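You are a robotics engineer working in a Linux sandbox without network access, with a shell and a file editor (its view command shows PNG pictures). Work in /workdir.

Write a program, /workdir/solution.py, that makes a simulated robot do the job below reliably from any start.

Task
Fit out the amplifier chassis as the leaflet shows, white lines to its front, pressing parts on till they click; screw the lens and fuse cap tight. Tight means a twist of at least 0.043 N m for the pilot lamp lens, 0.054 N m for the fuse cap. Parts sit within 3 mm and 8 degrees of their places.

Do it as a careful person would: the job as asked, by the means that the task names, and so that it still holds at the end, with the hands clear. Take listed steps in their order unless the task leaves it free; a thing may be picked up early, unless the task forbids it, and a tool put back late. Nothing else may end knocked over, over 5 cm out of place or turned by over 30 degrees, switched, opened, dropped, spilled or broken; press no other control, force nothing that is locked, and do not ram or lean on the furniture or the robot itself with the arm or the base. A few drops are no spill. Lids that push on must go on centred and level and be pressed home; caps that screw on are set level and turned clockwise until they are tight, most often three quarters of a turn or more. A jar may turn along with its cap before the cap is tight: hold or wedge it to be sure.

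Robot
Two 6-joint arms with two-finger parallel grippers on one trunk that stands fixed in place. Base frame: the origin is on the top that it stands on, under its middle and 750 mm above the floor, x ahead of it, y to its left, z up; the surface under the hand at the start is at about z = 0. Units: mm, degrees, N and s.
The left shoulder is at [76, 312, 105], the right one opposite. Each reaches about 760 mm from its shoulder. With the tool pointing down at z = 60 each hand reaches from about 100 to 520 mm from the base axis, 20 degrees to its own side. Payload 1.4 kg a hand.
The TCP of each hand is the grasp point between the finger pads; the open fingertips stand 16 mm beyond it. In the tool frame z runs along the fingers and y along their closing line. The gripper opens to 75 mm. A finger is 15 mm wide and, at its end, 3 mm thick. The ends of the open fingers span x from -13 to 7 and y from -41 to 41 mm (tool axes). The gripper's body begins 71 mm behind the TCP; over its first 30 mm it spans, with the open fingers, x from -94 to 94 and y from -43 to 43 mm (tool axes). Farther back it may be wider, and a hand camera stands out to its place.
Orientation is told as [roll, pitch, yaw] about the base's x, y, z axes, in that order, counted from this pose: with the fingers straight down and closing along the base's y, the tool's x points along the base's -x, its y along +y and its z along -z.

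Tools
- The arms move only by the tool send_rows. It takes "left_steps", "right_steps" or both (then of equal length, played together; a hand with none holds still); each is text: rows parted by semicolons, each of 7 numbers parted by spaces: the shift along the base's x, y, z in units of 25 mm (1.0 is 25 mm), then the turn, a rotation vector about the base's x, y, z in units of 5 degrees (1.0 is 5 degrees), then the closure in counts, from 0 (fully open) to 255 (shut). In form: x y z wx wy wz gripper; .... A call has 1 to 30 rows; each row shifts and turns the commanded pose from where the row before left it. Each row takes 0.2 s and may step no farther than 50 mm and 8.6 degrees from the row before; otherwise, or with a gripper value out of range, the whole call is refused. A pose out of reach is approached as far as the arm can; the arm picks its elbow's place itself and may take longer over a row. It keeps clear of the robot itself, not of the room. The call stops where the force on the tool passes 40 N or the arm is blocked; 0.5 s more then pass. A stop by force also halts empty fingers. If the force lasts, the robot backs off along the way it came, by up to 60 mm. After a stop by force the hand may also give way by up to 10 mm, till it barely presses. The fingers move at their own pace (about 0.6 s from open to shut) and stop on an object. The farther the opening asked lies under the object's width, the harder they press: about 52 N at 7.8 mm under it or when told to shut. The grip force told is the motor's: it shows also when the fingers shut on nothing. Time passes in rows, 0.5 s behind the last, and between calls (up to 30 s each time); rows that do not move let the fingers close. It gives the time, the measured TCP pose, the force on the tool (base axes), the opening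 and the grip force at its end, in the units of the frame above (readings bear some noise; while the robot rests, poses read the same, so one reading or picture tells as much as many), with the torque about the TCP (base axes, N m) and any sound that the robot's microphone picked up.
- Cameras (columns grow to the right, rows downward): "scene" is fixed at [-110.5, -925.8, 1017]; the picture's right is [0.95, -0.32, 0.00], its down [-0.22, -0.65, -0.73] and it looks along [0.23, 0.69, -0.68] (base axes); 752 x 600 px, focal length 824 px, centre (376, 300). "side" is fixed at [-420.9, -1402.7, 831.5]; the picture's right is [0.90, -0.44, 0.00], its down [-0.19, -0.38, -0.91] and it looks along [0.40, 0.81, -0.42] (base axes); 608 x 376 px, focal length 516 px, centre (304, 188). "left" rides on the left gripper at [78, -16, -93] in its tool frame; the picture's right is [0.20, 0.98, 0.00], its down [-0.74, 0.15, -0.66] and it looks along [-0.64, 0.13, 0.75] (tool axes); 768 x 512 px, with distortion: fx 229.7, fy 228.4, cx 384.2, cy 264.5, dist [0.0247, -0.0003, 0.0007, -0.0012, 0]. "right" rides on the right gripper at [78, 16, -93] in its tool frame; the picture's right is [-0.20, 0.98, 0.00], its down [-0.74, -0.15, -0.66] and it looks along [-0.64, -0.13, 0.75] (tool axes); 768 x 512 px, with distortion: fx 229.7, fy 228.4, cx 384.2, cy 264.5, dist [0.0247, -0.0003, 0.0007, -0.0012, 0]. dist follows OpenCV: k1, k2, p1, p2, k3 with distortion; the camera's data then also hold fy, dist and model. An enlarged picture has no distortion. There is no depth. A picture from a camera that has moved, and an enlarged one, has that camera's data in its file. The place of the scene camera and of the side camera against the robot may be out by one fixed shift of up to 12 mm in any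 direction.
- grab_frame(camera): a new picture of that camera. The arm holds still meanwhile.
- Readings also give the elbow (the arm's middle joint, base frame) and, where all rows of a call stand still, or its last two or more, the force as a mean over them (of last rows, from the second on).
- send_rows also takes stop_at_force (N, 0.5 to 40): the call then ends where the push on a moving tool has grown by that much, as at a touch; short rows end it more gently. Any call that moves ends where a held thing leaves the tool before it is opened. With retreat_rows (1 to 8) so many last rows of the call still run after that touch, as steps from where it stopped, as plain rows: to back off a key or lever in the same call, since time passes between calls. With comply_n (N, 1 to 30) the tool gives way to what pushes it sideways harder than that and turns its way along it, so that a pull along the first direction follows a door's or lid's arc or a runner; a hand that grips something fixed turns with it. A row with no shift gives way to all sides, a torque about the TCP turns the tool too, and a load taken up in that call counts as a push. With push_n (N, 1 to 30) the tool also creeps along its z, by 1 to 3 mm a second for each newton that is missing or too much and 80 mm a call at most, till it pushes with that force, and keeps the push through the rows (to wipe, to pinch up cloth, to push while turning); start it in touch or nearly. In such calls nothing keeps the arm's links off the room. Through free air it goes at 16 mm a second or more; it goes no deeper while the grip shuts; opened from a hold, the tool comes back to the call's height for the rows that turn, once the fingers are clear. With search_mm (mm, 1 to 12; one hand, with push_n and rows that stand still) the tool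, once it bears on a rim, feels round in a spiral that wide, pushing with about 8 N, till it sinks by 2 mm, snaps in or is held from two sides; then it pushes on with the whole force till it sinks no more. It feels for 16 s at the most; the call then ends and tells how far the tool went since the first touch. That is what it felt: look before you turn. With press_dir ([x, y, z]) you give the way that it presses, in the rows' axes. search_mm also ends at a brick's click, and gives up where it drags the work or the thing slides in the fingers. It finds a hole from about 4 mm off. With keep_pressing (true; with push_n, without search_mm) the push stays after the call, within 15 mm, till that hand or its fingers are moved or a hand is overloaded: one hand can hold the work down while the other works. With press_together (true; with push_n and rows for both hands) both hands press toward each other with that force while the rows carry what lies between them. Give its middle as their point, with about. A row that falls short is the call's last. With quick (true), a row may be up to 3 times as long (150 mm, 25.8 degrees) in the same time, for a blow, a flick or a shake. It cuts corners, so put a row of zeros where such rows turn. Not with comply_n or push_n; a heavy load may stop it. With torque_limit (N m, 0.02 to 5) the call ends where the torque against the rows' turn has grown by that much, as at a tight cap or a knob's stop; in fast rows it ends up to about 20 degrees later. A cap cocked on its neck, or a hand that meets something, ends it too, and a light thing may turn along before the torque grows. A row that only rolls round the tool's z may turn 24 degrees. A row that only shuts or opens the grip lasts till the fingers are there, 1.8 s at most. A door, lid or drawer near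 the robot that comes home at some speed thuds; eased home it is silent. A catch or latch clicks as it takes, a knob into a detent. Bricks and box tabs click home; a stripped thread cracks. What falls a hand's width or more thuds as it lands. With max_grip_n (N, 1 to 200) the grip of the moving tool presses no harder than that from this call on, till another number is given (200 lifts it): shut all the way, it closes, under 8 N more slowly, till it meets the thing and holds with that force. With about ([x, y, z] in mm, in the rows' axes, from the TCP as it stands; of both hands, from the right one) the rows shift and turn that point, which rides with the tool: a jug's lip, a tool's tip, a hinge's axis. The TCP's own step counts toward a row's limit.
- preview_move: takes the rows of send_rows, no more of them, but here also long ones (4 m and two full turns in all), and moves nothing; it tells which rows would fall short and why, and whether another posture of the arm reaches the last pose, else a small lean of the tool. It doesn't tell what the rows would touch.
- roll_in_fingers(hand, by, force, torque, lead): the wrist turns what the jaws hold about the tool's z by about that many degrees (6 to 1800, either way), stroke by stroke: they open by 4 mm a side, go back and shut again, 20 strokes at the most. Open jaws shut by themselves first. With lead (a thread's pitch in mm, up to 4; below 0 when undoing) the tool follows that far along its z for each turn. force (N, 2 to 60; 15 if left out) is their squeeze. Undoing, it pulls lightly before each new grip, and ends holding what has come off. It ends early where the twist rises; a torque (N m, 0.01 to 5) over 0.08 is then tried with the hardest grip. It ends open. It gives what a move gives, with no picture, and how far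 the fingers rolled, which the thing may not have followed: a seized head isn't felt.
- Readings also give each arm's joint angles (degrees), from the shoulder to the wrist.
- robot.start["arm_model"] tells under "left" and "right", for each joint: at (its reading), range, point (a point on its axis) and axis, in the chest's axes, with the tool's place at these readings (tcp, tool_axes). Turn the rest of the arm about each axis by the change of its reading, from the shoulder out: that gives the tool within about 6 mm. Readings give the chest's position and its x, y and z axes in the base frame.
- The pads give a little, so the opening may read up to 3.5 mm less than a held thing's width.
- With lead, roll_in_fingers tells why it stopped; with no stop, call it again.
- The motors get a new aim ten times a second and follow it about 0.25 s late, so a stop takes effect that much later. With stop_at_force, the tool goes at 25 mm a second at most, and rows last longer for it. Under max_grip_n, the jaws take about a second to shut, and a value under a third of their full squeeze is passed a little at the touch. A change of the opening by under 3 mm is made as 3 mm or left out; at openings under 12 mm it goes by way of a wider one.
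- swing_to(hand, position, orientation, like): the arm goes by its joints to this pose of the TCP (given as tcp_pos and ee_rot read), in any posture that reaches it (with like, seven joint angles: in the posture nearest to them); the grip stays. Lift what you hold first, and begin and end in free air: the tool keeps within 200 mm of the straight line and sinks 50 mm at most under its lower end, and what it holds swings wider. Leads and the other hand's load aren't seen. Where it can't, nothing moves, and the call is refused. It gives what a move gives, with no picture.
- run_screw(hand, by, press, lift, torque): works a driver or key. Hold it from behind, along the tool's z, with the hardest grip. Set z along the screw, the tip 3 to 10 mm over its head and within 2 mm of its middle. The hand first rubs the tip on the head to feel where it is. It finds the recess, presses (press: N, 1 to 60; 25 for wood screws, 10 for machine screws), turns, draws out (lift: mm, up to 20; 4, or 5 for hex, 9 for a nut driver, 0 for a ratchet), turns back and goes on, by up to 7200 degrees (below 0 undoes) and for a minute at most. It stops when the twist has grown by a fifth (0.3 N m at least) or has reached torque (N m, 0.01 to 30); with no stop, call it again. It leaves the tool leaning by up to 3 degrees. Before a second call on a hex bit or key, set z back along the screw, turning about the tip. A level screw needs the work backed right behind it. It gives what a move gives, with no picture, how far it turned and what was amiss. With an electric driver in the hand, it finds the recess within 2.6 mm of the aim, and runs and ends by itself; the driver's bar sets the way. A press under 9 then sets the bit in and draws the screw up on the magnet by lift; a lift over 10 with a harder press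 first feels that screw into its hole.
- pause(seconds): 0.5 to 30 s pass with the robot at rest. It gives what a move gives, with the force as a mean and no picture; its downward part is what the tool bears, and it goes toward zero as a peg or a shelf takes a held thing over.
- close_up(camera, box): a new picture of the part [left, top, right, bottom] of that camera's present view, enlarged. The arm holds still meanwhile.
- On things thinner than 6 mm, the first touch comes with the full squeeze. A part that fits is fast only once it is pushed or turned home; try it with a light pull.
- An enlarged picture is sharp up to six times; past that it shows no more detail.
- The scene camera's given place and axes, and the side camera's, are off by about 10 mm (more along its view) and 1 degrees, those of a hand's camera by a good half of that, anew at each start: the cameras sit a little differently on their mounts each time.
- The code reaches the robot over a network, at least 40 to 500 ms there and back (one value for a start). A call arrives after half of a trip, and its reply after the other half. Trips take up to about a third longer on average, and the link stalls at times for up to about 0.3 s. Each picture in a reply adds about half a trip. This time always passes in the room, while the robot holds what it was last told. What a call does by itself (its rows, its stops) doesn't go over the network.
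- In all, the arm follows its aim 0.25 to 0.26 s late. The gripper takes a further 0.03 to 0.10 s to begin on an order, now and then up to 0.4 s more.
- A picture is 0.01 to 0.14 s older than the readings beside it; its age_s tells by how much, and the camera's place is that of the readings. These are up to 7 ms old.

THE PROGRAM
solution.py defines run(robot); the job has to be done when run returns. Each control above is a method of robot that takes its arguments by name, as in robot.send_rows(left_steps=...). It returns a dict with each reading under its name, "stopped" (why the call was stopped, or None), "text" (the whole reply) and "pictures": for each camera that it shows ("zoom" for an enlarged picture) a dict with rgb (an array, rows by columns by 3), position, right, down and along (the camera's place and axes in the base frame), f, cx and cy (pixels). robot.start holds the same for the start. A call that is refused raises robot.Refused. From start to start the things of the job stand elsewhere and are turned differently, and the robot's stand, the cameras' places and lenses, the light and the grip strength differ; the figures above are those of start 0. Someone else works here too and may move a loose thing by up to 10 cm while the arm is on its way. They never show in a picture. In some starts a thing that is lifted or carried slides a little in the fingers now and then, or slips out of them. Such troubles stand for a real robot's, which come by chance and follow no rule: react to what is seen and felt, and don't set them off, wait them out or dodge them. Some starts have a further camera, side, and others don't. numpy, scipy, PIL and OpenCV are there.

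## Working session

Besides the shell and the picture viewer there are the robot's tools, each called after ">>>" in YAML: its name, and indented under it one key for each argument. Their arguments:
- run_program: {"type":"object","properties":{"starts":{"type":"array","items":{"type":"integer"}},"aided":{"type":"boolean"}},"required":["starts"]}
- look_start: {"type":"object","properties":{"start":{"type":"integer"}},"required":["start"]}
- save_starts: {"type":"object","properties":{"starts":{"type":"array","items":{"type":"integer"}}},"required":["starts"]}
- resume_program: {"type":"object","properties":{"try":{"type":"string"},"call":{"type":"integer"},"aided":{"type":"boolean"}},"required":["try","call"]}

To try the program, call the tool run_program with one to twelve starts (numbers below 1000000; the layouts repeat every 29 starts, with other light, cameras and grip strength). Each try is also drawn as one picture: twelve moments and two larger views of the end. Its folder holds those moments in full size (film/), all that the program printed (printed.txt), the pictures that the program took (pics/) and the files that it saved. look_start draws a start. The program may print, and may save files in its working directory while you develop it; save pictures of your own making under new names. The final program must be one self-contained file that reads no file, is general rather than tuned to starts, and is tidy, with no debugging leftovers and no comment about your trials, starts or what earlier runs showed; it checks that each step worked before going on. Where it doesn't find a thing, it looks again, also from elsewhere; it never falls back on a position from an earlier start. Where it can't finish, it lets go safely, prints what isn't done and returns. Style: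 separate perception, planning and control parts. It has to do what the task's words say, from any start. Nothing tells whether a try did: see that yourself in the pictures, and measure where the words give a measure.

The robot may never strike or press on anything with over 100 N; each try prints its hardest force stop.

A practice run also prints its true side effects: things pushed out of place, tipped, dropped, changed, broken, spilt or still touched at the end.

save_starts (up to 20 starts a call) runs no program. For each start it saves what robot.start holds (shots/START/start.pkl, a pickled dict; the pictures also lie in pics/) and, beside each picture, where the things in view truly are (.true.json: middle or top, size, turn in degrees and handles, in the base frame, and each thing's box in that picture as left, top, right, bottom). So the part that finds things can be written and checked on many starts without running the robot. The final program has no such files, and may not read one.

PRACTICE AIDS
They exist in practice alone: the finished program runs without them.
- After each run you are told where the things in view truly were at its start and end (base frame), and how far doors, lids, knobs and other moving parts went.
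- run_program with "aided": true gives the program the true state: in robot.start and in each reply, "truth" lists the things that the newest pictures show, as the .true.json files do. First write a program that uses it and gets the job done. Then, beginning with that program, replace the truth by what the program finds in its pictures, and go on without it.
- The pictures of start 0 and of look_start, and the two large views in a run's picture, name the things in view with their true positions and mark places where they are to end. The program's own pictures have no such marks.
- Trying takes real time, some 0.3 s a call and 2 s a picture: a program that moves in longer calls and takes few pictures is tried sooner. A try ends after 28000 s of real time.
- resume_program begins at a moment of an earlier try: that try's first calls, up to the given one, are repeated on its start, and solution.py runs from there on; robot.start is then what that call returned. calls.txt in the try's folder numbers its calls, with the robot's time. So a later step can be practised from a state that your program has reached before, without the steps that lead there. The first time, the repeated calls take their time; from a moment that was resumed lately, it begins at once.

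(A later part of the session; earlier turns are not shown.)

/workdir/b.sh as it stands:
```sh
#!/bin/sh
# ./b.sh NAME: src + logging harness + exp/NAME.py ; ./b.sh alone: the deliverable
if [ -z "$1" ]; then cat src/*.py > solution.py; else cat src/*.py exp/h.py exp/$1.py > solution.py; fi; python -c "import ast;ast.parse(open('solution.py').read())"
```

```bash
cd /workdir; cat exp/h.py
```

```text
# ---------------------------------------------------------------- development harness
import resource, pickle, time, builtins, traceback, os
np.set_printoptions(precision=1,suppress=True,linewidth=190)
_out=open('log.txt','w'); _pk=open('views.pkl','wb')
START=int(os.getcwd().split('start')[-1]) if 'start' in os.getcwd() else 0
CYS={0:100,1:200,2:100,3:200,4:200,5:200,6:200,7:50,8:100,9:200,10:100,11:150,12:200,13:200,14:150,15:50,16:100,17:100,18:150,19:200,20:200,21:200,22:200,23:150,24:100,25:100,26:100,27:50,28:150}
NAMES={POWER:'power',RECTIFIER:'rect',CAPACITOR:'filter',PREAMP:'preamp',SHIELD:'tube sh',FUSE:'mains',LENS:'pilot',CAP:'fuse cap',BLACK_KNOB:'ampl',RED_KNOB:'ampl'}
class H: t=0; calls=0; truth=[]; n=0; job=None; loud=False; t0=time.time()
def log(*a): builtins.print(f'{H.calls:4d} {H.t:5.0f}',*[re.sub(' +',' ',str(x)).replace('[ ','[') if isinstance(x,np.ndarray) else x for x in a],file=_out,flush=True)
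def print(*a):
    log('PRINT',*a)
    if a[0].startswith(('LEFT','Stopped')): builtins.print(*a)
def usage(): r=resource.getrusage(0); return f'cpu {r.ru_utime+r.ru_stime:.0f} mem {r.ru_maxrss//1024} real {time.time()-H.t0:.0f}'
class Spy:
    def __init__(s,robot): s.robot=robot; s.start=robot.start; s.Refused=robot.Refused
    def __getattr__(s,n):
        f=getattr(s.robot,n)
        def g(**k):
            H.calls+=1
            try: r=f(**k)
            except s.Refused as e: log('   REFUSED',str(e)[:300]); raise
            H.t=r.get('t',H.t)
            if r.get('truth'): H.truth=r['truth']
            if n not in('grab_frame','close_up'):
                x=' | '.join(l for l in r['text'].split('\n') if not l.startswith(('left_','right_','chest','t:','truth')) and l.strip() and "joints allow" not in l and not l.startswith("head pan") and not l.startswith('stops so far'))
                if x: log('   >',x[:260])
            return r
        return g
def true_of(part):
    ts=[(vec(*t['centre'])-(259.0,CYS[START%29],0),t) for t in H.truth if t['name'].startswith(NAMES[part.kind]) and 'centre' in t]
    if not ts: return None
    p,t=min(ts,key=lambda x:norm(x[0]-part.middle)); return p,t['yaw']-90,t['tilt']
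def tell(part):
    s=f"{part.kind.name[:9]} {re.sub(' +',' ',str(part.middle))} t{part.tilt:.1f}"+(f" l{heading(part.T[:3,0]):.0f}{'' if part.line_seen else '?'}" if part.kind.line else ''); t=true_of(part)
    if t and norm(t[0]-part.middle)<25: s+=f" | err {re.sub(' +',' ',str(part.middle-t[0]))} t{t[2]}"+(f" dl{wrap(heading(part.T[:3,0])-t[1]):.0f}" if part.kind.line and t[2]<30 else '')
    return s
def keep(view,tag,**more):
    d={k:v for k,v in view.__dict__.items() if k!='rgb'}; H.n+=1
    d.update(more,tag=tag,n=H.n,call=H.calls,shot=dict(view.shot.__dict__),truth=H.truth,jpg=cv2.imencode('.jpg',view.rgb[...,::-1],[cv2.IMWRITE_JPEG_QUALITY,95])[1],
             parts=[(p.kind.name,p.T.copy(),p.line_seen,p.fitted) for p in H.job.cell.parts])
    pickle.dump(d,_pk); _pk.flush(); return f'#{H.n}'
class _P(pickle.Pickler):
    def persistent_id(s,o):
        if isinstance(o,Spy): return 'robot'
        if isinstance(o,Kind): return 'kind:'+o.name
        if isinstance(o,Ground): return 'ground'
        if isinstance(o,type) and globals().get(o.__name__) is o and o.__module__==Spy.__module__: return o.__name__
class _U(pickle.Unpickler):
    def persistent_load(s,n):
        if n.startswith('kind:'): return next(k for k in KINDS if k.name==n[5:])
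        return s.spy if n=='robot' else Ground() if n=='ground' else globals()[n]
def checkpoint(): _P(open(f'ck_{H.calls}.pkl','wb')).dump((H.calls,H.job))
def restore(robot,path):
    u=_U(open(path,'rb')); u.spy=Spy(robot); H.calls,H.job=u.load(); H.job.cell.__dict__.setdefault('mirages',[])
    for p in H.job.cell.parts: p.__dict__.setdefault('doubts',0); p.__dict__.setdefault('nudges',[])
    return H.job
def hook(owner,name):
    def deco(f):
        old=owner[name] if isinstance(owner,dict) else getattr(owner,name)
        def new(*a,**k): return f(old,*a,**k)
        owner.__setitem__(name,new) if isinstance(owner,dict) else setattr(owner,name,new)
    return deco
def st(arm):
    r=arm.reply; T=arm.tool; A=arm.aimed
    s=f"F{vec(*r[arm.name+'_force'])} Mz{r[arm.name+'_moment'][2]:.2f} gap{arm.gap:.1f} g{r[arm.name+'_gripper_force']:.0f} aim{A[:3,3]-T[:3,3]}"
    return re.sub(' +',' ',(f"foot{arm.part.T[:3,3]} t{arm.part.tilt:.1f} " if arm.part else f"tcp{T[:3,3]} ")+s).replace('[ ','[')
G=globals()
@hook(Cell,'scan_of')
def _(old,cell,arm,whole,view,target,without=None):
    s=old(cell,arm,whole,view,target,without); s.tag=keep(view,'scan',arm=arm.name,target=target,placed=whole.placed,without=next((i for i,p in enumerate(cell.parts) if p is without),None))
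    s.tag+=('' if whole.placed else ' unplaced')+f' cam{norm(whole.eye-arm.model.camera(whole.shot)[:3,3]):.1f}'; return s
@hook(Cell,'overview')
def _(old,cell,arm):
    T=arm.tool; v=old(cell,arm); d=arm.tool[:3,3]-T[:3,3]
    if norm(d)>1.5 and not cell.unseen[arm.name]: log('   model moved',d)
    return v
@hook(G,'find_again')
def _(old,part,scan,ground,others):
    m=part.middle; r=old(part,scan,ground,others); log('  again',scan.tag,r,f'moved {norm(part.middle-m):.1f} like {likeness(part,[scan]):.2f}',tell(part)); pickle.dump(dict(tag='result',n=H.n,kind=part.kind.name,T=part.T),_pk); return r
@hook(G,'find_in_hand')
def _(old,part,tool,scan):
    m=part.middle; r=old(part,tool,scan); log('  inhand',scan.tag,'SLID' if r else '','by',part.middle-m,f'like {likeness(part,[scan]):.2f}',tell(part)); pickle.dump(dict(tag='result',n=H.n,kind=part.kind.name,T=part.T),_pk); return r
@hook(G,'find_in_place')
def _(old,part,scans):
    r=old(part,scans); log('  inplace',scans[0].tag,r,f'like {likeness(part,scans):.2f}',tell(part)); pickle.dump(dict(tag='result',n=H.n,kind=part.kind.name,T=part.T),_pk); return r
@hook(Cell,'survey')
def _(old,cell,arm):
    n=len(cell.parts); old(cell,arm); log('SURVEY',arm.name,arm.model.x[:6],'leaflet',None if cell.leaflet is None else vec(*cell.leaflet[:2,3],heading(cell.leaflet[:3,0])),'missing',{k.name:c for k,c in cell.missing().items() if c and (k in LAID_OUT[arm.name] or k is FUSE)},usage())
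    for p in cell.parts[n:]: log('    ',tell(p),f'sc{p.score:.0f}')
@hook(Cell,'search')
def _(old,cell,kind,near,*a,**k):
    log(' SEARCH',kind.name,near); before=list(cell.parts); r=old(cell,kind,near,*a,**k); log(' searched',r,[tell(p) for p in cell.parts if p not in before]); return r
@hook(Job,'fill')
def _(old,job,seat):
    checkpoint(); log('SEAT',seat.name,seat.kind.name,usage()); old(job,seat)
@hook(Job,'take')
def _(old,job,m,tool): old(job,m,tool); log('  taken',st(m.arm))
@hook(Job,'nudge')
def _(old,job,m,tool):
    H.loud=True
    try: old(job,m,tool)
    finally: H.loud=False
@hook(Job,'approach')
def _(old,job,m):
    tool=m.part.T@m.grip; log(' TAKE',m.arm.name,'SEAT' if m.seated else 'park' if m.stroke is None else 'ROLL',f"c{m.cost:.1f}",m.part.middle,f"t{m.part.tilt:.0f} lean{angle_between(m.grip[:3,2],-EZ):.0f} h{m.grip[2,3]:.0f} gap{m.gap:.0f} tool{angle_between(tool[:3,2],-EZ):.0f}>{angle_between((m.place@m.grip)[:3,2],-EZ):.0f} to",m.place[:3,3],f't{angle_between(m.place[:3,2],EZ):.0f}')
    r=old(job,m)
    if r is None: log('  replan')
    return r
@hook(Arm,'grip')
def _(old,arm,part,force):
    T=arm.tool; old(arm,part,force); log('  grip moved',arm.tool[:3,3]-T[:3,3],st(arm))
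@hook(Arm,'release')
def _(old,arm,gap,gently=False):
    T=arm.tool; s=st(arm); old(arm,gap,gently); log('  release',s,'moved',arm.tool[:3,3]-T[:3,3])
@hook(Arm,'press')
def _(old,arm,q,force): r=old(arm,q,force); log('  press',force,st(arm),'CLICK' if arm.clicked else ''); return r
@hook(Arm,'close_in')
def _(old,arm,T,*a):
    n=H.calls; r=old(arm,T,*a); d=(inv(T)@arm.tool)[:3,3]
    if not r or norm(d)>1.5: log('    close_in',r,H.calls-n,d,st(arm))
    return r
@hook(Cell,'get_clear')
def _(old,cell,arm):
    T=arm.tool; old(cell,arm); log('   get_clear',arm.name,arm.tool[:3,3]-T[:3,3])
@hook(Arm,'twist')
def _(old,arm,poses,torque):
    T=arm.tool; r=old(arm,poses,torque); log('  twist',f'{len(poses)*6} got {-heading((arm.tool@inv(T))[:3,0])%360:.0f}',r,st(arm)); return r
@hook(Arm,'glide')
def _(old,arm,*poses,**k):
    old(arm,*poses,**k)
    if H.loud: log('    glide',len(poses),st(arm))
@hook(Arm,'settle')
def _(old,arm,T,*a):
    d=pose_gap(arm.tool,T); n=H.calls; loud,H.loud=H.loud,False; old(arm,T,*a); H.loud=loud; e=pose_gap(arm.tool,T)
    if max(e)>1.2 or H.loud: log(f'    settle {d[0]:.1f}/{d[1]:.1f} > {e[0]:.1f}/{e[1]:.1f} in {H.calls-n}')
@hook(Arm,'rub')
def _(old,arm,poses,force): old(arm,poses,force); log('    rub',force,st(arm))
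for _n in('slip_past','touch_down','is_stuck','is_caught'):
    @hook(Job,_n)
    def _(old,job,*a,_n=_n):
        loud,H.loud=H.loud,True
        try: r=old(job,*a)
        finally: H.loud=loud
        log('  '+_n,r); return r
@hook(Job,'sweep')
def _(old,*a): r=old(*a); log('  sweep',r); return r
@hook(Cell,'travel')
def _(old,cell,arm,goal,gap=None):
    t=H.t; old(cell,arm,goal,gap); d=pose_gap(arm.tool,arm.model.tool(goal))
    if d[0]>5 or H.t-t>14: log(f'   travel off {d[0]:.1f}/{d[1]:.1f} {H.t-t:.0f}s',arm.q,goal)
@hook(Arm,'picture')
def _(old,arm,box=None):
    T=arm.read; v=old(arm,box); d=pose_gap(T,arm.read)
    if box is None: H.creep.append(d)
    if d[0]>1.2: log(f'   crept {d[0]:.1f}/{d[1]:.1f}')
    return v
H.creep=[]
SUBSETS=None
def run(robot):
    cv2.setNumThreads(1); job=H.job=Job(Spy(robot))
    try:
        if SUBSETS: job.seats=[job.seats[i] for i in SUBSETS[START//29%len(SUBSETS)]]
        try: job.run()
        except (Setback,GiveUp) as reason: print(f"Stopped: {reason}.")
        job.finish(); log('creep',np.median(H.creep,0)*10,np.max(H.creep,0)*10); print('LEFT',[s.name for s in job.seats],usage())
    except Exception: log(traceback.format_exc()); builtins.print('EXC')
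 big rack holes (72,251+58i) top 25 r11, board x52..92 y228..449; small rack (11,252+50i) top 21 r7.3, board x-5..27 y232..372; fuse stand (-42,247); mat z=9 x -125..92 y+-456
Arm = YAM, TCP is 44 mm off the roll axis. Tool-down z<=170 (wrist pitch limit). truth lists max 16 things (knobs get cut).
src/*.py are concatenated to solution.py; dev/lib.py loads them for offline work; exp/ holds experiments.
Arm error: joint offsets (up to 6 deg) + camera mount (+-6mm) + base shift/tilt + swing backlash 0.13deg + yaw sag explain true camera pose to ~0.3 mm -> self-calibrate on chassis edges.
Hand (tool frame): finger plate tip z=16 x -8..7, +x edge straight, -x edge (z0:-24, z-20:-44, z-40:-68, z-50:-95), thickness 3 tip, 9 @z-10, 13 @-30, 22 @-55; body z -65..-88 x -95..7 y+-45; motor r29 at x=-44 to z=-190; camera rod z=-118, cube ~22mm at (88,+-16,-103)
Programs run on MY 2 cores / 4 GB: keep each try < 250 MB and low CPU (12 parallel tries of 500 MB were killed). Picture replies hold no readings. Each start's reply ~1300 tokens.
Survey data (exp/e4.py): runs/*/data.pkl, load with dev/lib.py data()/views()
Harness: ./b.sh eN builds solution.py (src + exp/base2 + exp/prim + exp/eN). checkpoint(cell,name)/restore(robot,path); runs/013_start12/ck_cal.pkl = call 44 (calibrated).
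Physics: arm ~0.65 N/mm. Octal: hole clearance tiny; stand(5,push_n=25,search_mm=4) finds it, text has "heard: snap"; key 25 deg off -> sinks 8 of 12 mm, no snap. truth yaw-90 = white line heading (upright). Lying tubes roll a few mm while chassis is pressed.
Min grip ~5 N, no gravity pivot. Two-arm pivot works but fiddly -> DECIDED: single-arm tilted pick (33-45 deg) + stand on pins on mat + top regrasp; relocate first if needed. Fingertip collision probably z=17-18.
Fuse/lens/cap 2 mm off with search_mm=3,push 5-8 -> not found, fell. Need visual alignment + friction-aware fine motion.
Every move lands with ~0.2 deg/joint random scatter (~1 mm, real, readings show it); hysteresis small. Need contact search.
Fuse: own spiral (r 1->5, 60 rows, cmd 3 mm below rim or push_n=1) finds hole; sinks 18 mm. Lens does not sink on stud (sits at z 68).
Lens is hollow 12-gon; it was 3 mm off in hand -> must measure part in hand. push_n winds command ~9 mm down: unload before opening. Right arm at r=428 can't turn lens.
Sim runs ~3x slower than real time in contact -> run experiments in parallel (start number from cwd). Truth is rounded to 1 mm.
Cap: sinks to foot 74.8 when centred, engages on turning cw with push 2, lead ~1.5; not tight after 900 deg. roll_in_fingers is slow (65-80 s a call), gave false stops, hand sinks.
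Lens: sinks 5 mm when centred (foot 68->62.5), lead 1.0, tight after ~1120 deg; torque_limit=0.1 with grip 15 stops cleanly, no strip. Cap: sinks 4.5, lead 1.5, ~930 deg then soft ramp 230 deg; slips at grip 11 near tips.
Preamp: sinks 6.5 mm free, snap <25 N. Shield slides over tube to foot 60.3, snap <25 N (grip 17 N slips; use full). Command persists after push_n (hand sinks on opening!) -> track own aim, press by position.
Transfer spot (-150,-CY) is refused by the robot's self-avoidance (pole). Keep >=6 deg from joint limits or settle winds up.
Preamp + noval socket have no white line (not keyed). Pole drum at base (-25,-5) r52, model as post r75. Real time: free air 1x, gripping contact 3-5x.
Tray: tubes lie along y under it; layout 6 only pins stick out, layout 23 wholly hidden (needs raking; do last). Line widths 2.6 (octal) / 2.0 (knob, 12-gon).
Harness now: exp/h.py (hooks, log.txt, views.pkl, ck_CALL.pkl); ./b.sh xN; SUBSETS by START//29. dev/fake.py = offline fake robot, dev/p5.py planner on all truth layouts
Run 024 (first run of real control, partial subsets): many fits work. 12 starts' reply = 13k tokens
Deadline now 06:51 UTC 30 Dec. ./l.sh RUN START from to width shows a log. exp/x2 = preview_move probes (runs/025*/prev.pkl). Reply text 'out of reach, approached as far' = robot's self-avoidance
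```

```bash
cd /workdir; cp -r src bak/src_16; ./b.sh; cp solution.py bak/solution_v16.py; python dev/fake.py 2>&1 | tail -5; ./b.sh x7
```

```text
Traceback (most recent call last):
  File "/workdir/dev/fake.py", line 80, in <module>
    for S in ARGS[0].split(','): go(int(S))
             ~~~~^^^
IndexError: list index out of range
```

>>> run_program:
  starts: [632,661,690,719,748,777,627,610,616,609]
  aided: true

```text
start 632: the program ran to its end; ended at 328 s after 131 calls; force stops 0; side effects: none; picture: runs/041_start632/film.png
truly, at the start (base frame, mm): mains fuse middle [217.0, 397.0, 25.0], turned -90.0 degrees; power tube middle [424.0, 591.0, 15.0], turned -155.0 degrees; power tube middle [219.0, 499.0, 25.0], turned -134.0 degrees; rectifier tube middle [291.0, 575.0, 25.0], turned 84.0 degrees; filter capacitor middle [331.0, 459.0, 46.0], turned -110.0 degrees; preamp tube middle [212.0, 449.0, 19.0], turned -85.0 degrees; preamp tube middle [229.0, 554.0, 19.0], turned -107.0 degrees; preamp tube middle [326.0, 403.0, 37.0], turned -34.0 degrees; tube shield middle [224.0, -245.0, 21.0], turned 163.0 degrees; tube shield middle [339.0, -237.0, 41.0], turned -90.0 degrees; tube shield middle [345.0, -308.0, 21.0], turned 124.0 degrees; fuse cap middle [192.0, -194.0, 22.0], turned -119.0 degrees; pilot lamp lens middle [339.0, -134.0, 17.0], turned -90.0 degrees; amplifier knob middle [305.0, -80.0, 18.0], turned -77.0 degrees; amplifier knob middle [276.0, -145.0, 18.0], turned -125.0 degrees; amplifier knob middle [325.0, -183.0, 18.0], turned -42.0 degrees
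truly, at the end (base frame, mm): power tube middle [102.0, 669.0, 15.0], turned -86.0 degrees; power tube middle [215.0, 503.0, 25.0], turned 144.0 degrees; rectifier tube middle [288.0, 575.0, 25.0], turned 161.0 degrees; filter capacitor middle [331.0, 459.0, 46.0], turned -110.0 degrees; preamp tube middle [212.0, 444.0, 19.0], turned -89.0 degrees; preamp tube middle [230.0, 556.0, 19.0], turned 60.0 degrees; preamp tube middle [326.0, 403.0, 37.0], turned -34.0 degrees; tube shield middle [224.0, -245.0, 21.0], turned 164.0 degrees; tube shield middle [339.0, -237.0, 41.0], turned -90.0 degrees; tube shield middle [345.0, -308.0, 21.0], turned 124.0 degrees; fuse cap middle [192.0, -194.0, 22.0], turned -119.0 degrees; pilot lamp lens middle [339.0, -134.0, 17.0], turned -90.0 degrees; amplifier knob middle [305.0, -80.0, 18.0], turned -77.0 degrees; amplifier knob middle [276.0, -145.0, 18.0], turned -125.0 degrees; amplifier knob middle [325.0, -183.0, 18.0], turned -42.0 degrees; amplifier knob middle [276.0, -241.0, 18.0], turned -50.0 degrees
Stopped: FREED power tub [-156.4 521.2 16.4] t92.5 l89? | err [0.6 2.2 1.4] t93.
LEFT ['first power socket'] cpu 213 mem 342 real 871

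start 661: the program ran to its end; ended at 442 s after 149 calls; force stops 0; side effects: none; picture: runs/041_start661/film.png
truly, at the start (base frame, mm): mains fuse middle [217.0, 397.0, 25.0], turned -90.0 degrees; power tube middle [424.0, 591.0, 15.0], turned -155.0 degrees; power tube middle [219.0, 499.0, 25.0], turned -134.0 degrees; rectifier tube middle [291.0, 575.0, 25.0], turned 84.0 degrees; filter capacitor middle [331.0, 459.0, 46.0], turned -110.0 degrees; preamp tube middle [212.0, 449.0, 19.0], turned -85.0 degrees; preamp tube middle [229.0, 554.0, 19.0], turned -107.0 degrees; preamp tube middle [326.0, 403.0, 37.0], turned -34.0 degrees; tube shield middle [224.0, -245.0, 21.0], turned 163.0 degrees; tube shield middle [339.0, -237.0, 41.0], turned -90.0 degrees; tube shield middle [345.0, -308.0, 21.0], turned 124.0 degrees; fuse cap middle [192.0, -194.0, 22.0], turned -119.0 degrees; pilot lamp lens middle [339.0, -134.0, 17.0], turned -90.0 degrees; amplifier knob middle [305.0, -80.0, 18.0], turned -77.0 degrees; amplifier knob middle [276.0, -145.0, 18.0], turned -125.0 degrees; amplifier knob middle [325.0, -183.0, 18.0], turned -42.0 degrees
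truly, at the end (base frame, mm): mains fuse middle [217.0, 397.0, 25.0], turned -90.0 degrees; power tube middle [103.0, 671.0, 15.0], turned -90.0 degrees; power tube middle [222.0, 496.0, 25.0], turned -54.0 degrees; rectifier tube middle [288.0, 575.0, 25.0], turned 161.0 degrees; filter capacitor middle [330.0, 458.0, 46.0], turned -112.0 degrees; preamp tube middle [212.0, 444.0, 19.0], turned -89.0 degrees; preamp tube middle [224.0, 546.0, 19.0], turned -120.0 degrees; preamp tube middle [326.0, 403.0, 37.0], turned -34.0 degrees; tube shield middle [224.0, -245.0, 21.0], turned 164.0 degrees; tube shield middle [339.0, -237.0, 41.0], turned -90.0 degrees; tube shield middle [345.0, -308.0, 21.0], turned 124.0 degrees; fuse cap middle [192.0, -194.0, 22.0], turned -119.0 degrees; pilot lamp lens middle [339.0, -134.0, 17.0], turned -90.0 degrees; amplifier knob middle [305.0, -80.0, 18.0], turned -77.0 degrees; amplifier knob middle [276.0, -145.0, 18.0], turned -125.0 degrees; amplifier knob middle [325.0, -183.0, 18.0], turned -42.0 degrees
Stopped: FREED power tub [-154.5 521. 15.5] t93.1 l89? | err [1.5 0. 0.5] t93.
LEFT ['first power socket'] cpu 265 mem 337 real 1046

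start 690: the program ran to its end; ended at 349 s after 131 calls; force stops 0; side effects: none; picture: runs/041_start690/film.png
truly, at the start (base frame, mm): mains fuse middle [217.0, 397.0, 25.0], turned -90.0 degrees; power tube middle [424.0, 591.0, 15.0], turned -155.0 degrees; power tube middle [219.0, 499.0, 25.0], turned -134.0 degrees; rectifier tube middle [291.0, 575.0, 25.0], turned 84.0 degrees; filter capacitor middle [331.0, 459.0, 46.0], turned -110.0 degrees; preamp tube middle [212.0, 449.0, 19.0], turned -85.0 degrees; preamp tube middle [229.0, 554.0, 19.0], turned -107.0 degrees; preamp tube middle [326.0, 403.0, 37.0], turned -34.0 degrees; tube shield middle [224.0, -245.0, 21.0], turned 163.0 degrees; tube shield middle [339.0, -237.0, 41.0], turned -90.0 degrees; tube shield middle [345.0, -308.0, 21.0], turned 124.0 degrees; fuse cap middle [192.0, -194.0, 22.0], turned -119.0 degrees; pilot lamp lens middle [339.0, -134.0, 17.0], turned -90.0 degrees; amplifier knob middle [305.0, -80.0, 18.0], turned -77.0 degrees; amplifier knob middle [276.0, -145.0, 18.0], turned -125.0 degrees; amplifier knob middle [325.0, -183.0, 18.0], turned -42.0 degrees
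truly, at the end (base frame, mm): power tube middle [104.0, 671.0, 15.0], turned -84.0 degrees; power tube middle [215.0, 503.0, 25.0], turned 145.0 degrees; rectifier tube middle [288.0, 575.0, 25.0], turned 161.0 degrees; filter capacitor middle [331.0, 459.0, 46.0], turned -110.0 degrees; preamp tube middle [212.0, 444.0, 19.0], turned -89.0 degrees; preamp tube middle [230.0, 556.0, 19.0], turned 60.0 degrees; preamp tube middle [326.0, 403.0, 37.0], turned -34.0 degrees; tube shield middle [224.0, -245.0, 21.0], turned 164.0 degrees; tube shield middle [339.0, -237.0, 41.0], turned -90.0 degrees; tube shield middle [345.0, -308.0, 21.0], turned 124.0 degrees; fuse cap middle [192.0, -194.0, 22.0], turned -119.0 degrees; pilot lamp lens middle [339.0, -134.0, 17.0], turned -90.0 degrees; amplifier knob middle [305.0, -80.0, 18.0], turned -77.0 degrees; amplifier knob middle [276.0, -145.0, 18.0], turned -125.0 degrees; amplifier knob middle [325.0, -183.0, 18.0], turned -42.0 degrees; amplifier knob middle [276.0, -241.0, 18.0], turned -50.0 degrees
Stopped: FREED power tub [-154.8 519.3 15.4] t92.6 l90? | err [ 0.2 -1.7 0.4] t93.
LEFT ['first power socket'] cpu 173 mem 339 real 814

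start 719: the program ran to its end; ended at 224 s after 117 calls; force stops 0; side effects: none; picture: runs/041_start719/film.png
truly, at the start (base frame, mm): mains fuse middle [217.0, 397.0, 25.0], turned -90.0 degrees; power tube middle [424.0, 591.0, 15.0], turned -155.0 degrees; power tube middle [219.0, 499.0, 25.0], turned -134.0 degrees; rectifier tube middle [291.0, 575.0, 25.0], turned 84.0 degrees; filter capacitor middle [331.0, 459.0, 46.0], turned -110.0 degrees; preamp tube middle [212.0, 449.0, 19.0], turned -85.0 degrees; preamp tube middle [229.0, 554.0, 19.0], turned -107.0 degrees; preamp tube middle [326.0, 403.0, 37.0], turned -34.0 degrees; tube shield middle [224.0, -245.0, 21.0], turned 163.0 degrees; tube shield middle [339.0, -237.0, 41.0], turned -90.0 degrees; tube shield middle [345.0, -308.0, 21.0], turned 124.0 degrees; fuse cap middle [192.0, -194.0, 22.0], turned -119.0 degrees; pilot lamp lens middle [339.0, -134.0, 17.0], turned -90.0 degrees; amplifier knob middle [305.0, -80.0, 18.0], turned -77.0 degrees; amplifier knob middle [276.0, -145.0, 18.0], turned -125.0 degrees; amplifier knob middle [325.0, -183.0, 18.0], turned -42.0 degrees
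truly, at the end (base frame, mm): power tube middle [104.0, 668.0, 15.0], turned -87.0 degrees; power tube middle [215.0, 503.0, 25.0], turned 145.0 degrees; rectifier tube middle [288.0, 575.0, 25.0], turned 161.0 degrees; filter capacitor middle [331.0, 459.0, 46.0], turned -110.0 degrees; preamp tube middle [212.0, 444.0, 19.0], turned -89.0 degrees; preamp tube middle [326.0, 403.0, 37.0], turned -34.0 degrees; tube shield middle [224.0, -245.0, 21.0], turned 164.0 degrees; tube shield middle [339.0, -237.0, 41.0], turned -90.0 degrees; tube shield middle [345.0, -308.0, 21.0], turned 124.0 degrees; fuse cap middle [192.0, -194.0, 22.0], turned -119.0 degrees; pilot lamp lens middle [339.0, -134.0, 17.0], turned -90.0 degrees; amplifier knob middle [305.0, -80.0, 18.0], turned -77.0 degrees; amplifier knob middle [276.0, -145.0, 18.0], turned -125.0 degrees; amplifier knob middle [325.0, -183.0, 18.0], turned -42.0 degrees; amplifier knob middle [276.0, -241.0, 18.0], turned -50.0 degrees; amplifier knob middle [188.0, -139.0, 18.0], turned -7.0 degrees
Stopped: FREED power tub [-155.1 521. 17.2] t92.7 l89? | err [-0.1 3. 2.2] t93.
LEFT ['first power socket'] cpu 112 mem 336 real 606

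start 748: the program ran to its end; ended at 271 s after 130 calls; force stops 0; side effects: none; picture: runs/041_start748/film.png
truly, at the start (base frame, mm): mains fuse middle [217.0, 397.0, 25.0], turned -90.0 degrees; power tube middle [424.0, 591.0, 15.0], turned -155.0 degrees; power tube middle [219.0, 499.0, 25.0], turned -134.0 degrees; rectifier tube middle [291.0, 575.0, 25.0], turned 84.0 degrees; filter capacitor middle [331.0, 459.0, 46.0], turned -110.0 degrees; preamp tube middle [212.0, 449.0, 19.0], turned -85.0 degrees; preamp tube middle [229.0, 554.0, 19.0], turned -107.0 degrees; preamp tube middle [326.0, 403.0, 37.0], turned -34.0 degrees; tube shield middle [224.0, -245.0, 21.0], turned 163.0 degrees; tube shield middle [339.0, -237.0, 41.0], turned -90.0 degrees; tube shield middle [345.0, -308.0, 21.0], turned 124.0 degrees; fuse cap middle [192.0, -194.0, 22.0], turned -119.0 degrees; pilot lamp lens middle [339.0, -134.0, 17.0], turned -90.0 degrees; amplifier knob middle [305.0, -80.0, 18.0], turned -77.0 degrees; amplifier knob middle [276.0, -145.0, 18.0], turned -125.0 degrees; amplifier knob middle [325.0, -183.0, 18.0], turned -42.0 degrees
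truly, at the end (base frame, mm): power tube middle [104.0, 671.0, 15.0], turned -88.0 degrees; power tube middle [213.0, 504.0, 25.0], turned 143.0 degrees; rectifier tube middle [288.0, 575.0, 25.0], turned 161.0 degrees; filter capacitor middle [330.0, 459.0, 46.0], turned -110.0 degrees; preamp tube middle [212.0, 444.0, 19.0], turned -89.0 degrees; preamp tube middle [230.0, 557.0, 19.0], turned 60.0 degrees; preamp tube middle [326.0, 403.0, 37.0], turned -34.0 degrees; tube shield middle [224.0, -245.0, 21.0], turned 164.0 degrees; tube shield middle [339.0, -237.0, 41.0], turned -90.0 degrees; tube shield middle [345.0, -308.0, 21.0], turned 124.0 degrees; pilot lamp lens middle [339.0, -134.0, 17.0], turned -90.0 degrees; amplifier knob middle [305.0, -80.0, 18.0], turned -77.0 degrees; amplifier knob middle [325.0, -183.0, 18.0], turned -42.0 degrees; amplifier knob middle [276.0, -241.0, 18.0], turned -50.0 degrees; letter middle [268.0, -400.0, 2.0], turned -178.0 degrees; letter middle [268.0, -400.0, 1.0], turned -180.0 degrees
Stopped: FREED power tub [-153.9 521.2 16.6] t93.3 l89? | err [1.1 0.2 1.6] t93.
LEFT ['first power socket'] cpu 126 mem 324 real 687

start 777: the program ran to its end; ended at 391 s after 134 calls; force stops 0; side effects: none; picture: runs/041_start777/film.png
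truly, at the start (base frame, mm): mains fuse middle [217.0, 397.0, 25.0], turned -90.0 degrees; power tube middle [424.0, 591.0, 15.0], turned -155.0 degrees; power tube middle [219.0, 499.0, 25.0], turned -134.0 degrees; rectifier tube middle [291.0, 575.0, 25.0], turned 84.0 degrees; filter capacitor middle [331.0, 459.0, 46.0], turned -110.0 degrees; preamp tube middle [212.0, 449.0, 19.0], turned -85.0 degrees; preamp tube middle [229.0, 554.0, 19.0], turned -107.0 degrees; preamp tube middle [326.0, 403.0, 37.0], turned -34.0 degrees; tube shield middle [224.0, -245.0, 21.0], turned 163.0 degrees; tube shield middle [339.0, -237.0, 41.0], turned -90.0 degrees; tube shield middle [345.0, -308.0, 21.0], turned 124.0 degrees; fuse cap middle [192.0, -194.0, 22.0], turned -119.0 degrees; pilot lamp lens middle [339.0, -134.0, 17.0], turned -90.0 degrees; amplifier knob middle [305.0, -80.0, 18.0], turned -77.0 degrees; amplifier knob middle [276.0, -145.0, 18.0], turned -125.0 degrees; amplifier knob middle [325.0, -183.0, 18.0], turned -42.0 degrees
truly, at the end (base frame, mm): power tube middle [102.0, 670.0, 16.0], turned -82.0 degrees; power tube middle [213.0, 504.0, 25.0], turned 143.0 degrees; rectifier tube middle [288.0, 575.0, 25.0], turned 161.0 degrees; filter capacitor middle [330.0, 459.0, 46.0], turned -110.0 degrees; preamp tube middle [212.0, 444.0, 19.0], turned -89.0 degrees; preamp tube middle [230.0, 557.0, 19.0], turned 60.0 degrees; preamp tube middle [326.0, 403.0, 37.0], turned -34.0 degrees; tube shield middle [224.0, -245.0, 21.0], turned 164.0 degrees; tube shield middle [339.0, -237.0, 41.0], turned -90.0 degrees; tube shield middle [345.0, -308.0, 21.0], turned 124.0 degrees; fuse cap middle [192.0, -194.0, 22.0], turned -119.0 degrees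; pilot lamp lens middle [339.0, -134.0, 17.0], turned -90.0 degrees; amplifier knob middle [305.0, -80.0, 18.0], turned -77.0 degrees; amplifier knob middle [276.0, -145.0, 18.0], turned -125.0 degrees; amplifier knob middle [325.0, -183.0, 18.0], turned -42.0 degrees; amplifier knob middle [276.0, -241.0, 18.0], turned -50.0 degrees
Stopped: FREED power tub [-155.3 521.2 16.4] t93.0 l90? | err [1.7 1.2 0.4] t93.
LEFT ['first power socket'] cpu 219 mem 339 real 912

start 627: the program ran to its end; ended at 464 s after 279 calls; force stops 0; side effects: none; picture: runs/041_start627/film.png
truly, at the start (base frame, mm): mains fuse middle [217.0, 397.0, 25.0], turned -90.0 degrees; power tube middle [331.0, 517.0, 51.0], turned -65.0 degrees; power tube middle [254.0, 574.0, 25.0], turned 3.0 degrees; rectifier tube middle [331.0, 575.0, 56.0], turned -75.0 degrees; filter capacitor middle [331.0, 459.0, 46.0], turned -110.0 degrees; preamp tube middle [207.0, 435.0, 19.0], turned -42.0 degrees; preamp tube middle [220.0, 516.0, 19.0], turned 17.0 degrees; preamp tube middle [309.0, 397.0, 37.0], turned 137.0 degrees; tube shield middle [339.0, -185.0, 41.0], turned -90.0 degrees; tube shield middle [339.0, -237.0, 41.0], turned -90.0 degrees; tube shield middle [366.0, -307.0, 18.0], turned 111.0 degrees; fuse cap middle [188.0, -131.0, 22.0], turned -105.0 degrees; pilot lamp lens middle [263.0, -88.0, 17.0], turned -40.0 degrees; amplifier knob middle [323.0, -88.0, 18.0], turned -13.0 degrees; amplifier knob middle [228.0, -155.0, 18.0], turned -13.0 degrees; amplifier knob middle [223.0, -229.0, 18.0], turned -94.0 degrees
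truly, at the end (base frame, mm): mains fuse middle [217.0, 397.0, 25.0], turned -90.0 degrees; power tube middle [331.0, 517.0, 51.0], turned -65.0 degrees; power tube middle [254.0, 574.0, 25.0], turned 3.0 degrees; rectifier tube middle [331.0, 575.0, 56.0], turned -75.0 degrees; filter capacitor middle [331.0, 459.0, 46.0], turned -110.0 degrees; preamp tube middle [207.0, 435.0, 19.0], turned -42.0 degrees; preamp tube middle [220.0, 516.0, 19.0], turned 17.0 degrees; preamp tube middle [149.0, 579.0, 37.0], turned 147.0 degrees; tube shield middle [339.0, -185.0, 41.0], turned -90.0 degrees; tube shield middle [339.0, -237.0, 41.0], turned -90.0 degrees; tube shield middle [366.0, -307.0, 18.0], turned 112.0 degrees; fuse cap middle [188.0, -131.0, 22.0], turned -105.0 degrees; pilot lamp lens middle [263.0, -88.0, 17.0], turned -40.0 degrees; amplifier knob middle [323.0, -88.0, 18.0], turned -13.0 degrees; amplifier knob middle [228.0, -155.0, 18.0], turned -13.0 degrees; amplifier knob middle [223.0, -229.0, 18.0], turned -94.0 degrees
Stopped: FREED preamp tu [-109.8 429.5 39.5] t0.4 | err [0.2 0.5 2.5] t0.
LEFT ['preamp socket 1'] cpu 86 mem 322 real 806

start 610: the program ran to its end; ended at 252 s after 179 calls; force stops 0; side effects: none; picture: runs/041_start610/film.png
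truly, at the start (base frame, mm): mains fuse middle [217.0, 447.0, 25.0], turned -90.0 degrees; power tube middle [295.0, 509.0, 49.0], turned -126.0 degrees; power tube middle [331.0, 451.0, 51.0], turned -120.0 degrees; rectifier tube middle [288.0, 590.0, 53.0], turned 134.0 degrees; filter capacitor middle [277.0, 728.0, 16.0], turned -87.0 degrees; preamp tube middle [221.0, 623.0, 19.0], turned 156.0 degrees; preamp tube middle [196.0, 553.0, 19.0], turned -146.0 degrees; preamp tube middle [355.0, 695.0, 10.0], turned 80.0 degrees; tube shield middle [334.0, -151.0, 21.0], turned -172.0 degrees; tube shield middle [280.0, -143.0, 21.0], turned -95.0 degrees; tube shield middle [168.0, -179.0, 21.0], turned -9.0 degrees; fuse cap middle [211.0, -68.0, 22.0], turned -177.0 degrees; pilot lamp lens middle [339.0, -84.0, 17.0], turned -90.0 degrees; amplifier knob middle [265.0, -71.0, 18.0], turned -28.0 degrees; amplifier knob middle [224.0, -108.0, 18.0], turned 91.0 degrees; amplifier knob middle [258.0, -193.0, 18.0], turned 93.0 degrees
truly, at the end (base frame, mm): mains fuse middle [217.0, 447.0, 25.0], turned -90.0 degrees; power tube middle [295.0, 509.0, 49.0], turned -126.0 degrees; power tube middle [331.0, 451.0, 51.0], turned -120.0 degrees; rectifier tube middle [288.0, 590.0, 53.0], turned 134.0 degrees; filter capacitor middle [277.0, 728.0, 16.0], turned -87.0 degrees; preamp tube middle [151.0, 630.0, 37.0], turned -168.0 degrees; preamp tube middle [196.0, 553.0, 19.0], turned -146.0 degrees; preamp tube middle [355.0, 695.0, 10.0], turned 80.0 degrees; tube shield middle [334.0, -151.0, 21.0], turned -172.0 degrees; tube shield middle [280.0, -143.0, 21.0], turned -95.0 degrees; tube shield middle [168.0, -179.0, 21.0], turned -9.0 degrees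; fuse cap middle [211.0, -68.0, 22.0], turned -177.0 degrees; pilot lamp lens middle [339.0, -84.0, 17.0], turned -90.0 degrees; amplifier knob middle [265.0, -71.0, 18.0], turned -28.0 degrees; amplifier knob middle [224.0, -108.0, 18.0], turned 91.0 degrees; amplifier knob middle [258.0, -193.0, 18.0], turned 93.0 degrees
Stopped: FREED preamp tu [-109.3 430.4 37.9] t0.6 | err [-1.3 0.4 0.9] t0.
LEFT ['preamp socket 1'] cpu 64 mem 335 real 529

start 616: the program ran to its end; ended at 1681 s after 794 calls; force stops 0; side effects: none; picture: runs/041_start616/film.png
truly, at the start (base frame, mm): mains fuse middle [217.0, 297.0, 25.0], turned -90.0 degrees; power tube middle [191.0, 394.0, 24.0], turned 96.0 degrees; power tube middle [331.0, 301.0, 51.0], turned -120.0 degrees; rectifier tube middle [331.0, 475.0, 56.0], turned -75.0 degrees; filter capacitor middle [246.0, 488.0, 25.0], turned -36.0 degrees; preamp tube middle [208.0, 423.0, 19.0], turned -90.0 degrees; preamp tube middle [212.0, 334.0, 19.0], turned -145.0 degrees; preamp tube middle [270.0, 302.0, 42.0], turned -90.0 degrees; tube shield middle [339.0, -285.0, 41.0], turned -90.0 degrees; tube shield middle [339.0, -337.0, 41.0], turned -90.0 degrees; tube shield middle [207.0, -296.0, 21.0], turned 17.0 degrees; fuse cap middle [169.0, -242.0, 22.0], turned 139.0 degrees; pilot lamp lens middle [339.0, -234.0, 17.0], turned -90.0 degrees; amplifier knob middle [244.0, -197.0, 18.0], turned 147.0 degrees; amplifier knob middle [318.0, -196.0, 18.0], turned 171.0 degrees; amplifier knob middle [276.0, -293.0, 18.0], turned -80.0 degrees
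truly, at the end (base frame, mm): mains fuse middle [217.0, 297.0, 25.0], turned -90.0 degrees; power tube middle [191.0, 394.0, 24.0], turned 96.0 degrees; power tube middle [331.0, 301.0, 51.0], turned -120.0 degrees; rectifier tube middle [331.0, 475.0, 56.0], turned -75.0 degrees; filter capacitor middle [246.0, 488.0, 25.0], turned -36.0 degrees; preamp tube middle [208.0, 423.0, 19.0], turned -90.0 degrees; preamp tube middle [212.0, 334.0, 19.0], turned -145.0 degrees; preamp tube middle [270.0, 302.0, 42.0], turned -90.0 degrees; tube shield middle [339.0, -285.0, 41.0], turned -90.0 degrees; tube shield middle [339.0, -337.0, 41.0], turned -90.0 degrees; tube shield middle [-10.0, -521.0, 12.0], turned 90.0 degrees; fuse cap middle [169.0, -242.0, 22.0], turned 139.0 degrees; pilot lamp lens middle [339.0, -234.0, 17.0], turned -90.0 degrees; amplifier knob middle [244.0, -197.0, 18.0], turned 147.0 degrees; amplifier knob middle [318.0, -196.0, 18.0], turned 171.0 degrees; amplifier knob middle [276.0, -293.0, 18.0], turned -80.0 degrees
Stopped: TIME.
LEFT ['preamp tube 1'] cpu 466 mem 343 real 2411

start 609: the program ran to its end; ended at 382 s after 243 calls; force stops 0; side effects: none; picture: runs/041_start609/film.png
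truly, at the start (base frame, mm): mains fuse middle [217.0, 347.0, 25.0], turned -90.0 degrees; power tube middle [416.0, 348.0, 16.0], turned -5.0 degrees; power tube middle [417.0, 586.0, 16.0], turned -165.0 degrees; rectifier tube middle [275.0, 530.0, 25.0], turned 125.0 degrees; filter capacitor middle [216.0, 414.0, 25.0], turned 41.0 degrees; preamp tube middle [270.0, 452.0, 42.0], turned -90.0 degrees; preamp tube middle [206.0, 528.0, 19.0], turned -173.0 degrees; preamp tube middle [216.0, 473.0, 19.0], turned -31.0 degrees; tube shield middle [227.0, -267.0, 21.0], turned -52.0 degrees; tube shield middle [339.0, -287.0, 41.0], turned -90.0 degrees; tube shield middle [339.0, -339.0, 41.0], turned -90.0 degrees; fuse cap middle [166.0, -270.0, 22.0], turned 172.0 degrees; pilot lamp lens middle [232.0, -184.0, 17.0], turned 0.0 degrees; amplifier knob middle [327.0, -145.0, 18.0], turned -45.0 degrees; amplifier knob middle [329.0, -224.0, 18.0], turned -97.0 degrees; amplifier knob middle [276.0, -243.0, 18.0], turned -80.0 degrees
truly, at the end (base frame, mm): mains fuse middle [217.0, 347.0, 25.0], turned -90.0 degrees; power tube middle [164.0, 501.0, 48.0], turned -41.0 degrees; power tube middle [417.0, 586.0, 16.0], turned -165.0 degrees; rectifier tube middle [272.0, 528.0, 25.0], turned -155.0 degrees; filter capacitor middle [215.0, 412.0, 25.0], turned -112.0 degrees; preamp tube middle [270.0, 452.0, 42.0], turned -90.0 degrees; preamp tube middle [201.0, 527.0, 19.0], turned -173.0 degrees; preamp tube middle [220.0, 468.0, 19.0], turned -49.0 degrees; tube shield middle [227.0, -267.0, 21.0], turned -52.0 degrees; tube shield middle [339.0, -287.0, 41.0], turned -90.0 degrees; tube shield middle [339.0, -339.0, 41.0], turned -90.0 degrees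; fuse cap middle [166.0, -270.0, 22.0], turned 171.0 degrees; pilot lamp lens middle [232.0, -184.0, 17.0], turned 0.0 degrees; amplifier knob middle [327.0, -145.0, 18.0], turned -45.0 degrees; amplifier knob middle [329.0, -224.0, 18.0], turned -98.0 degrees; amplifier knob middle [276.0, -243.0, 18.0], turned -80.0 degrees
Stopped: FREED power tub [-94.9 400.3 47.6] t0.3 l39? | err [ 0.1 -0.7 -0.4] t0 dl170.
LEFT ['first power socket'] cpu 94 mem 337 real 745
```

```bash
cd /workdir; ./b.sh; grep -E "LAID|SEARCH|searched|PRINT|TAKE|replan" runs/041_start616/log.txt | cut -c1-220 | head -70
```

```text
  82   152  TAKE right park c41.1 [-51.6 -346.3 22.2] t90 lean66 h37 gap26 tool24>24 to [-301.5 -570. 13.1] t90
 100   188 LAID FAR shield [-270.6 -571. 12.9] t90.4 | err [-1.6 -0. 0.9] t90
 100   188  SEARCH shield [-51.9 -344.9 21.8]
 382   637  searched True ['shield [ -31.2 -165.2 76. ] t83.1']
 382   637  TAKE right park c23.1 [-31.2 -165.2 76. ] t83 lean25 h64 gap26 tool58>25 to [-170. 70. 0.] t0
 385   645  SEARCH shield [-31.2 -165.2 76. ]
 409   678  searched True ['shield [ 38.9 -74.7 124.4] t82.3']
 409   678   replan
 409   678  TAKE left park c20.9 [38.9 -74.7 124.4] t82 lean25 h50 gap26 tool57>25 to [-95. 430. 9.] t0
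 413   688  SEARCH shield [38.9 -74.7 124.4]
 423   705  searched True ['shield [ 39.1 -74.9 125.3] t81.7']
 423   705   replan
 423   705  TAKE left park c21.1 [39.1 -74.9 125.3] t82 lean25 h57 gap26 tool57>25 to [-95. 430. 9.] t0
 432   724 PRINT shield: the fingers did not close on the shield
 434   728  SEARCH shield [38.9 -74.7 124.4]
 491   840  searched True ['shield [ 75.5 -170.5 22.9] t90.0']
 491   840  SEARCH shield [75.5 -170.5 22.9]
 512   896  searched True ['shield [ 76. -174.7 21.9] t90.0']
 512   896 PRINT shield: no way is found to take a shield
 514   902  TAKE right ROLL c31.5 [76. -174.7 21.9] t90 lean48 h70 gap0 tool49>49 to [99.9 -143. 21.9] t90
 524   954  SEARCH shield [76. -174.7 21.9]
 532   973  searched True ['shield [ 52.1 -100.1 75.5] t82.4']
 532   973   replan
 532   973  TAKE right ROLL c-3.1 [52.1 -100.1 75.5] t82 lean86 h61 gap0 tool13>13 to [40. -100.1 71.4] t82
 544  1019  TAKE left park c65.1 [54.7 -77. 80.3] t90 lean90 h60 gap26 tool18>0 to [-185.7 97.3 13.1] t90
 555  1046   replan
 555  1046  TAKE left park c24.6 [55.5 -107.8 122.7] t89 lean25 h64 gap26 tool64>25 to [-95. 430. 9.] t0
 558  1053  SEARCH shield [55.5 -107.8 122.7]
 610  1166  searched True ['shield [ 76.1 -165.8 21.6] t89.7']
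 610  1166   replan
 610  1166  TAKE right ROLL c99.8 [76.1 -165.8 21.6] t90 lean54 h78 gap0 tool36>36 to [76. -127.3 21.4] t90
 620  1219  SEARCH shield [76.1 -165.8 21.6]
 668  1310  searched False []
 668  1310   replan
 668  1310  SEARCH shield [76.1 -165.8 21.6]
 676  1328  searched True ['shield [ 57.1 -106.6 71.8] t81.8']
 676  1328  TAKE right ROLL c2.8 [57.1 -106.6 71.8] t82 lean91 h61 gap0 tool9>9 to [39.6 -107.3 67.3] t82
 689  1365  TAKE right ROLL c-4.6 [60.7 -108.9 70.6] t85 lean83 h63 gap0 tool21>21 to [42.6 -109. 67.6] t85
 701  1404  TAKE right ROLL c9.2 [53.8 -132. 89.3] t87 lean75 h78 gap0 tool44>44 to [16.5 -132.2 87.9] t87
 711  1446   replan
 711  1446  TAKE right ROLL c24.7 [64.9 -125.1 110.1] t85 lean99 h56 gap0 tool27>27 to [81.4 -152.8 107.3] t85
 722  1502  SEARCH shield [64.9 -125.1 110.1]
 771  1598  searched False []
 771  1598   replan
 771  1598  SEARCH shield [64.9 -125.1 110.1]
 778  1612  searched True ['shield [ 51.5 -52.5 77.1] t81.4']
 778  1612  TAKE right ROLL c-4.4 [51.5 -52.5 77.1] t81 lean93 h64 gap0 tool12>12 to [33.5 -52.6 72.4] t81
 788  1661  SEARCH shield [51.5 -52.5 77.1]
 793  1674 PRINT Stopped: TIME.
 794  1681 PRINT LEFT ['preamp tube 1'] cpu 466 mem 343 real 2411
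```

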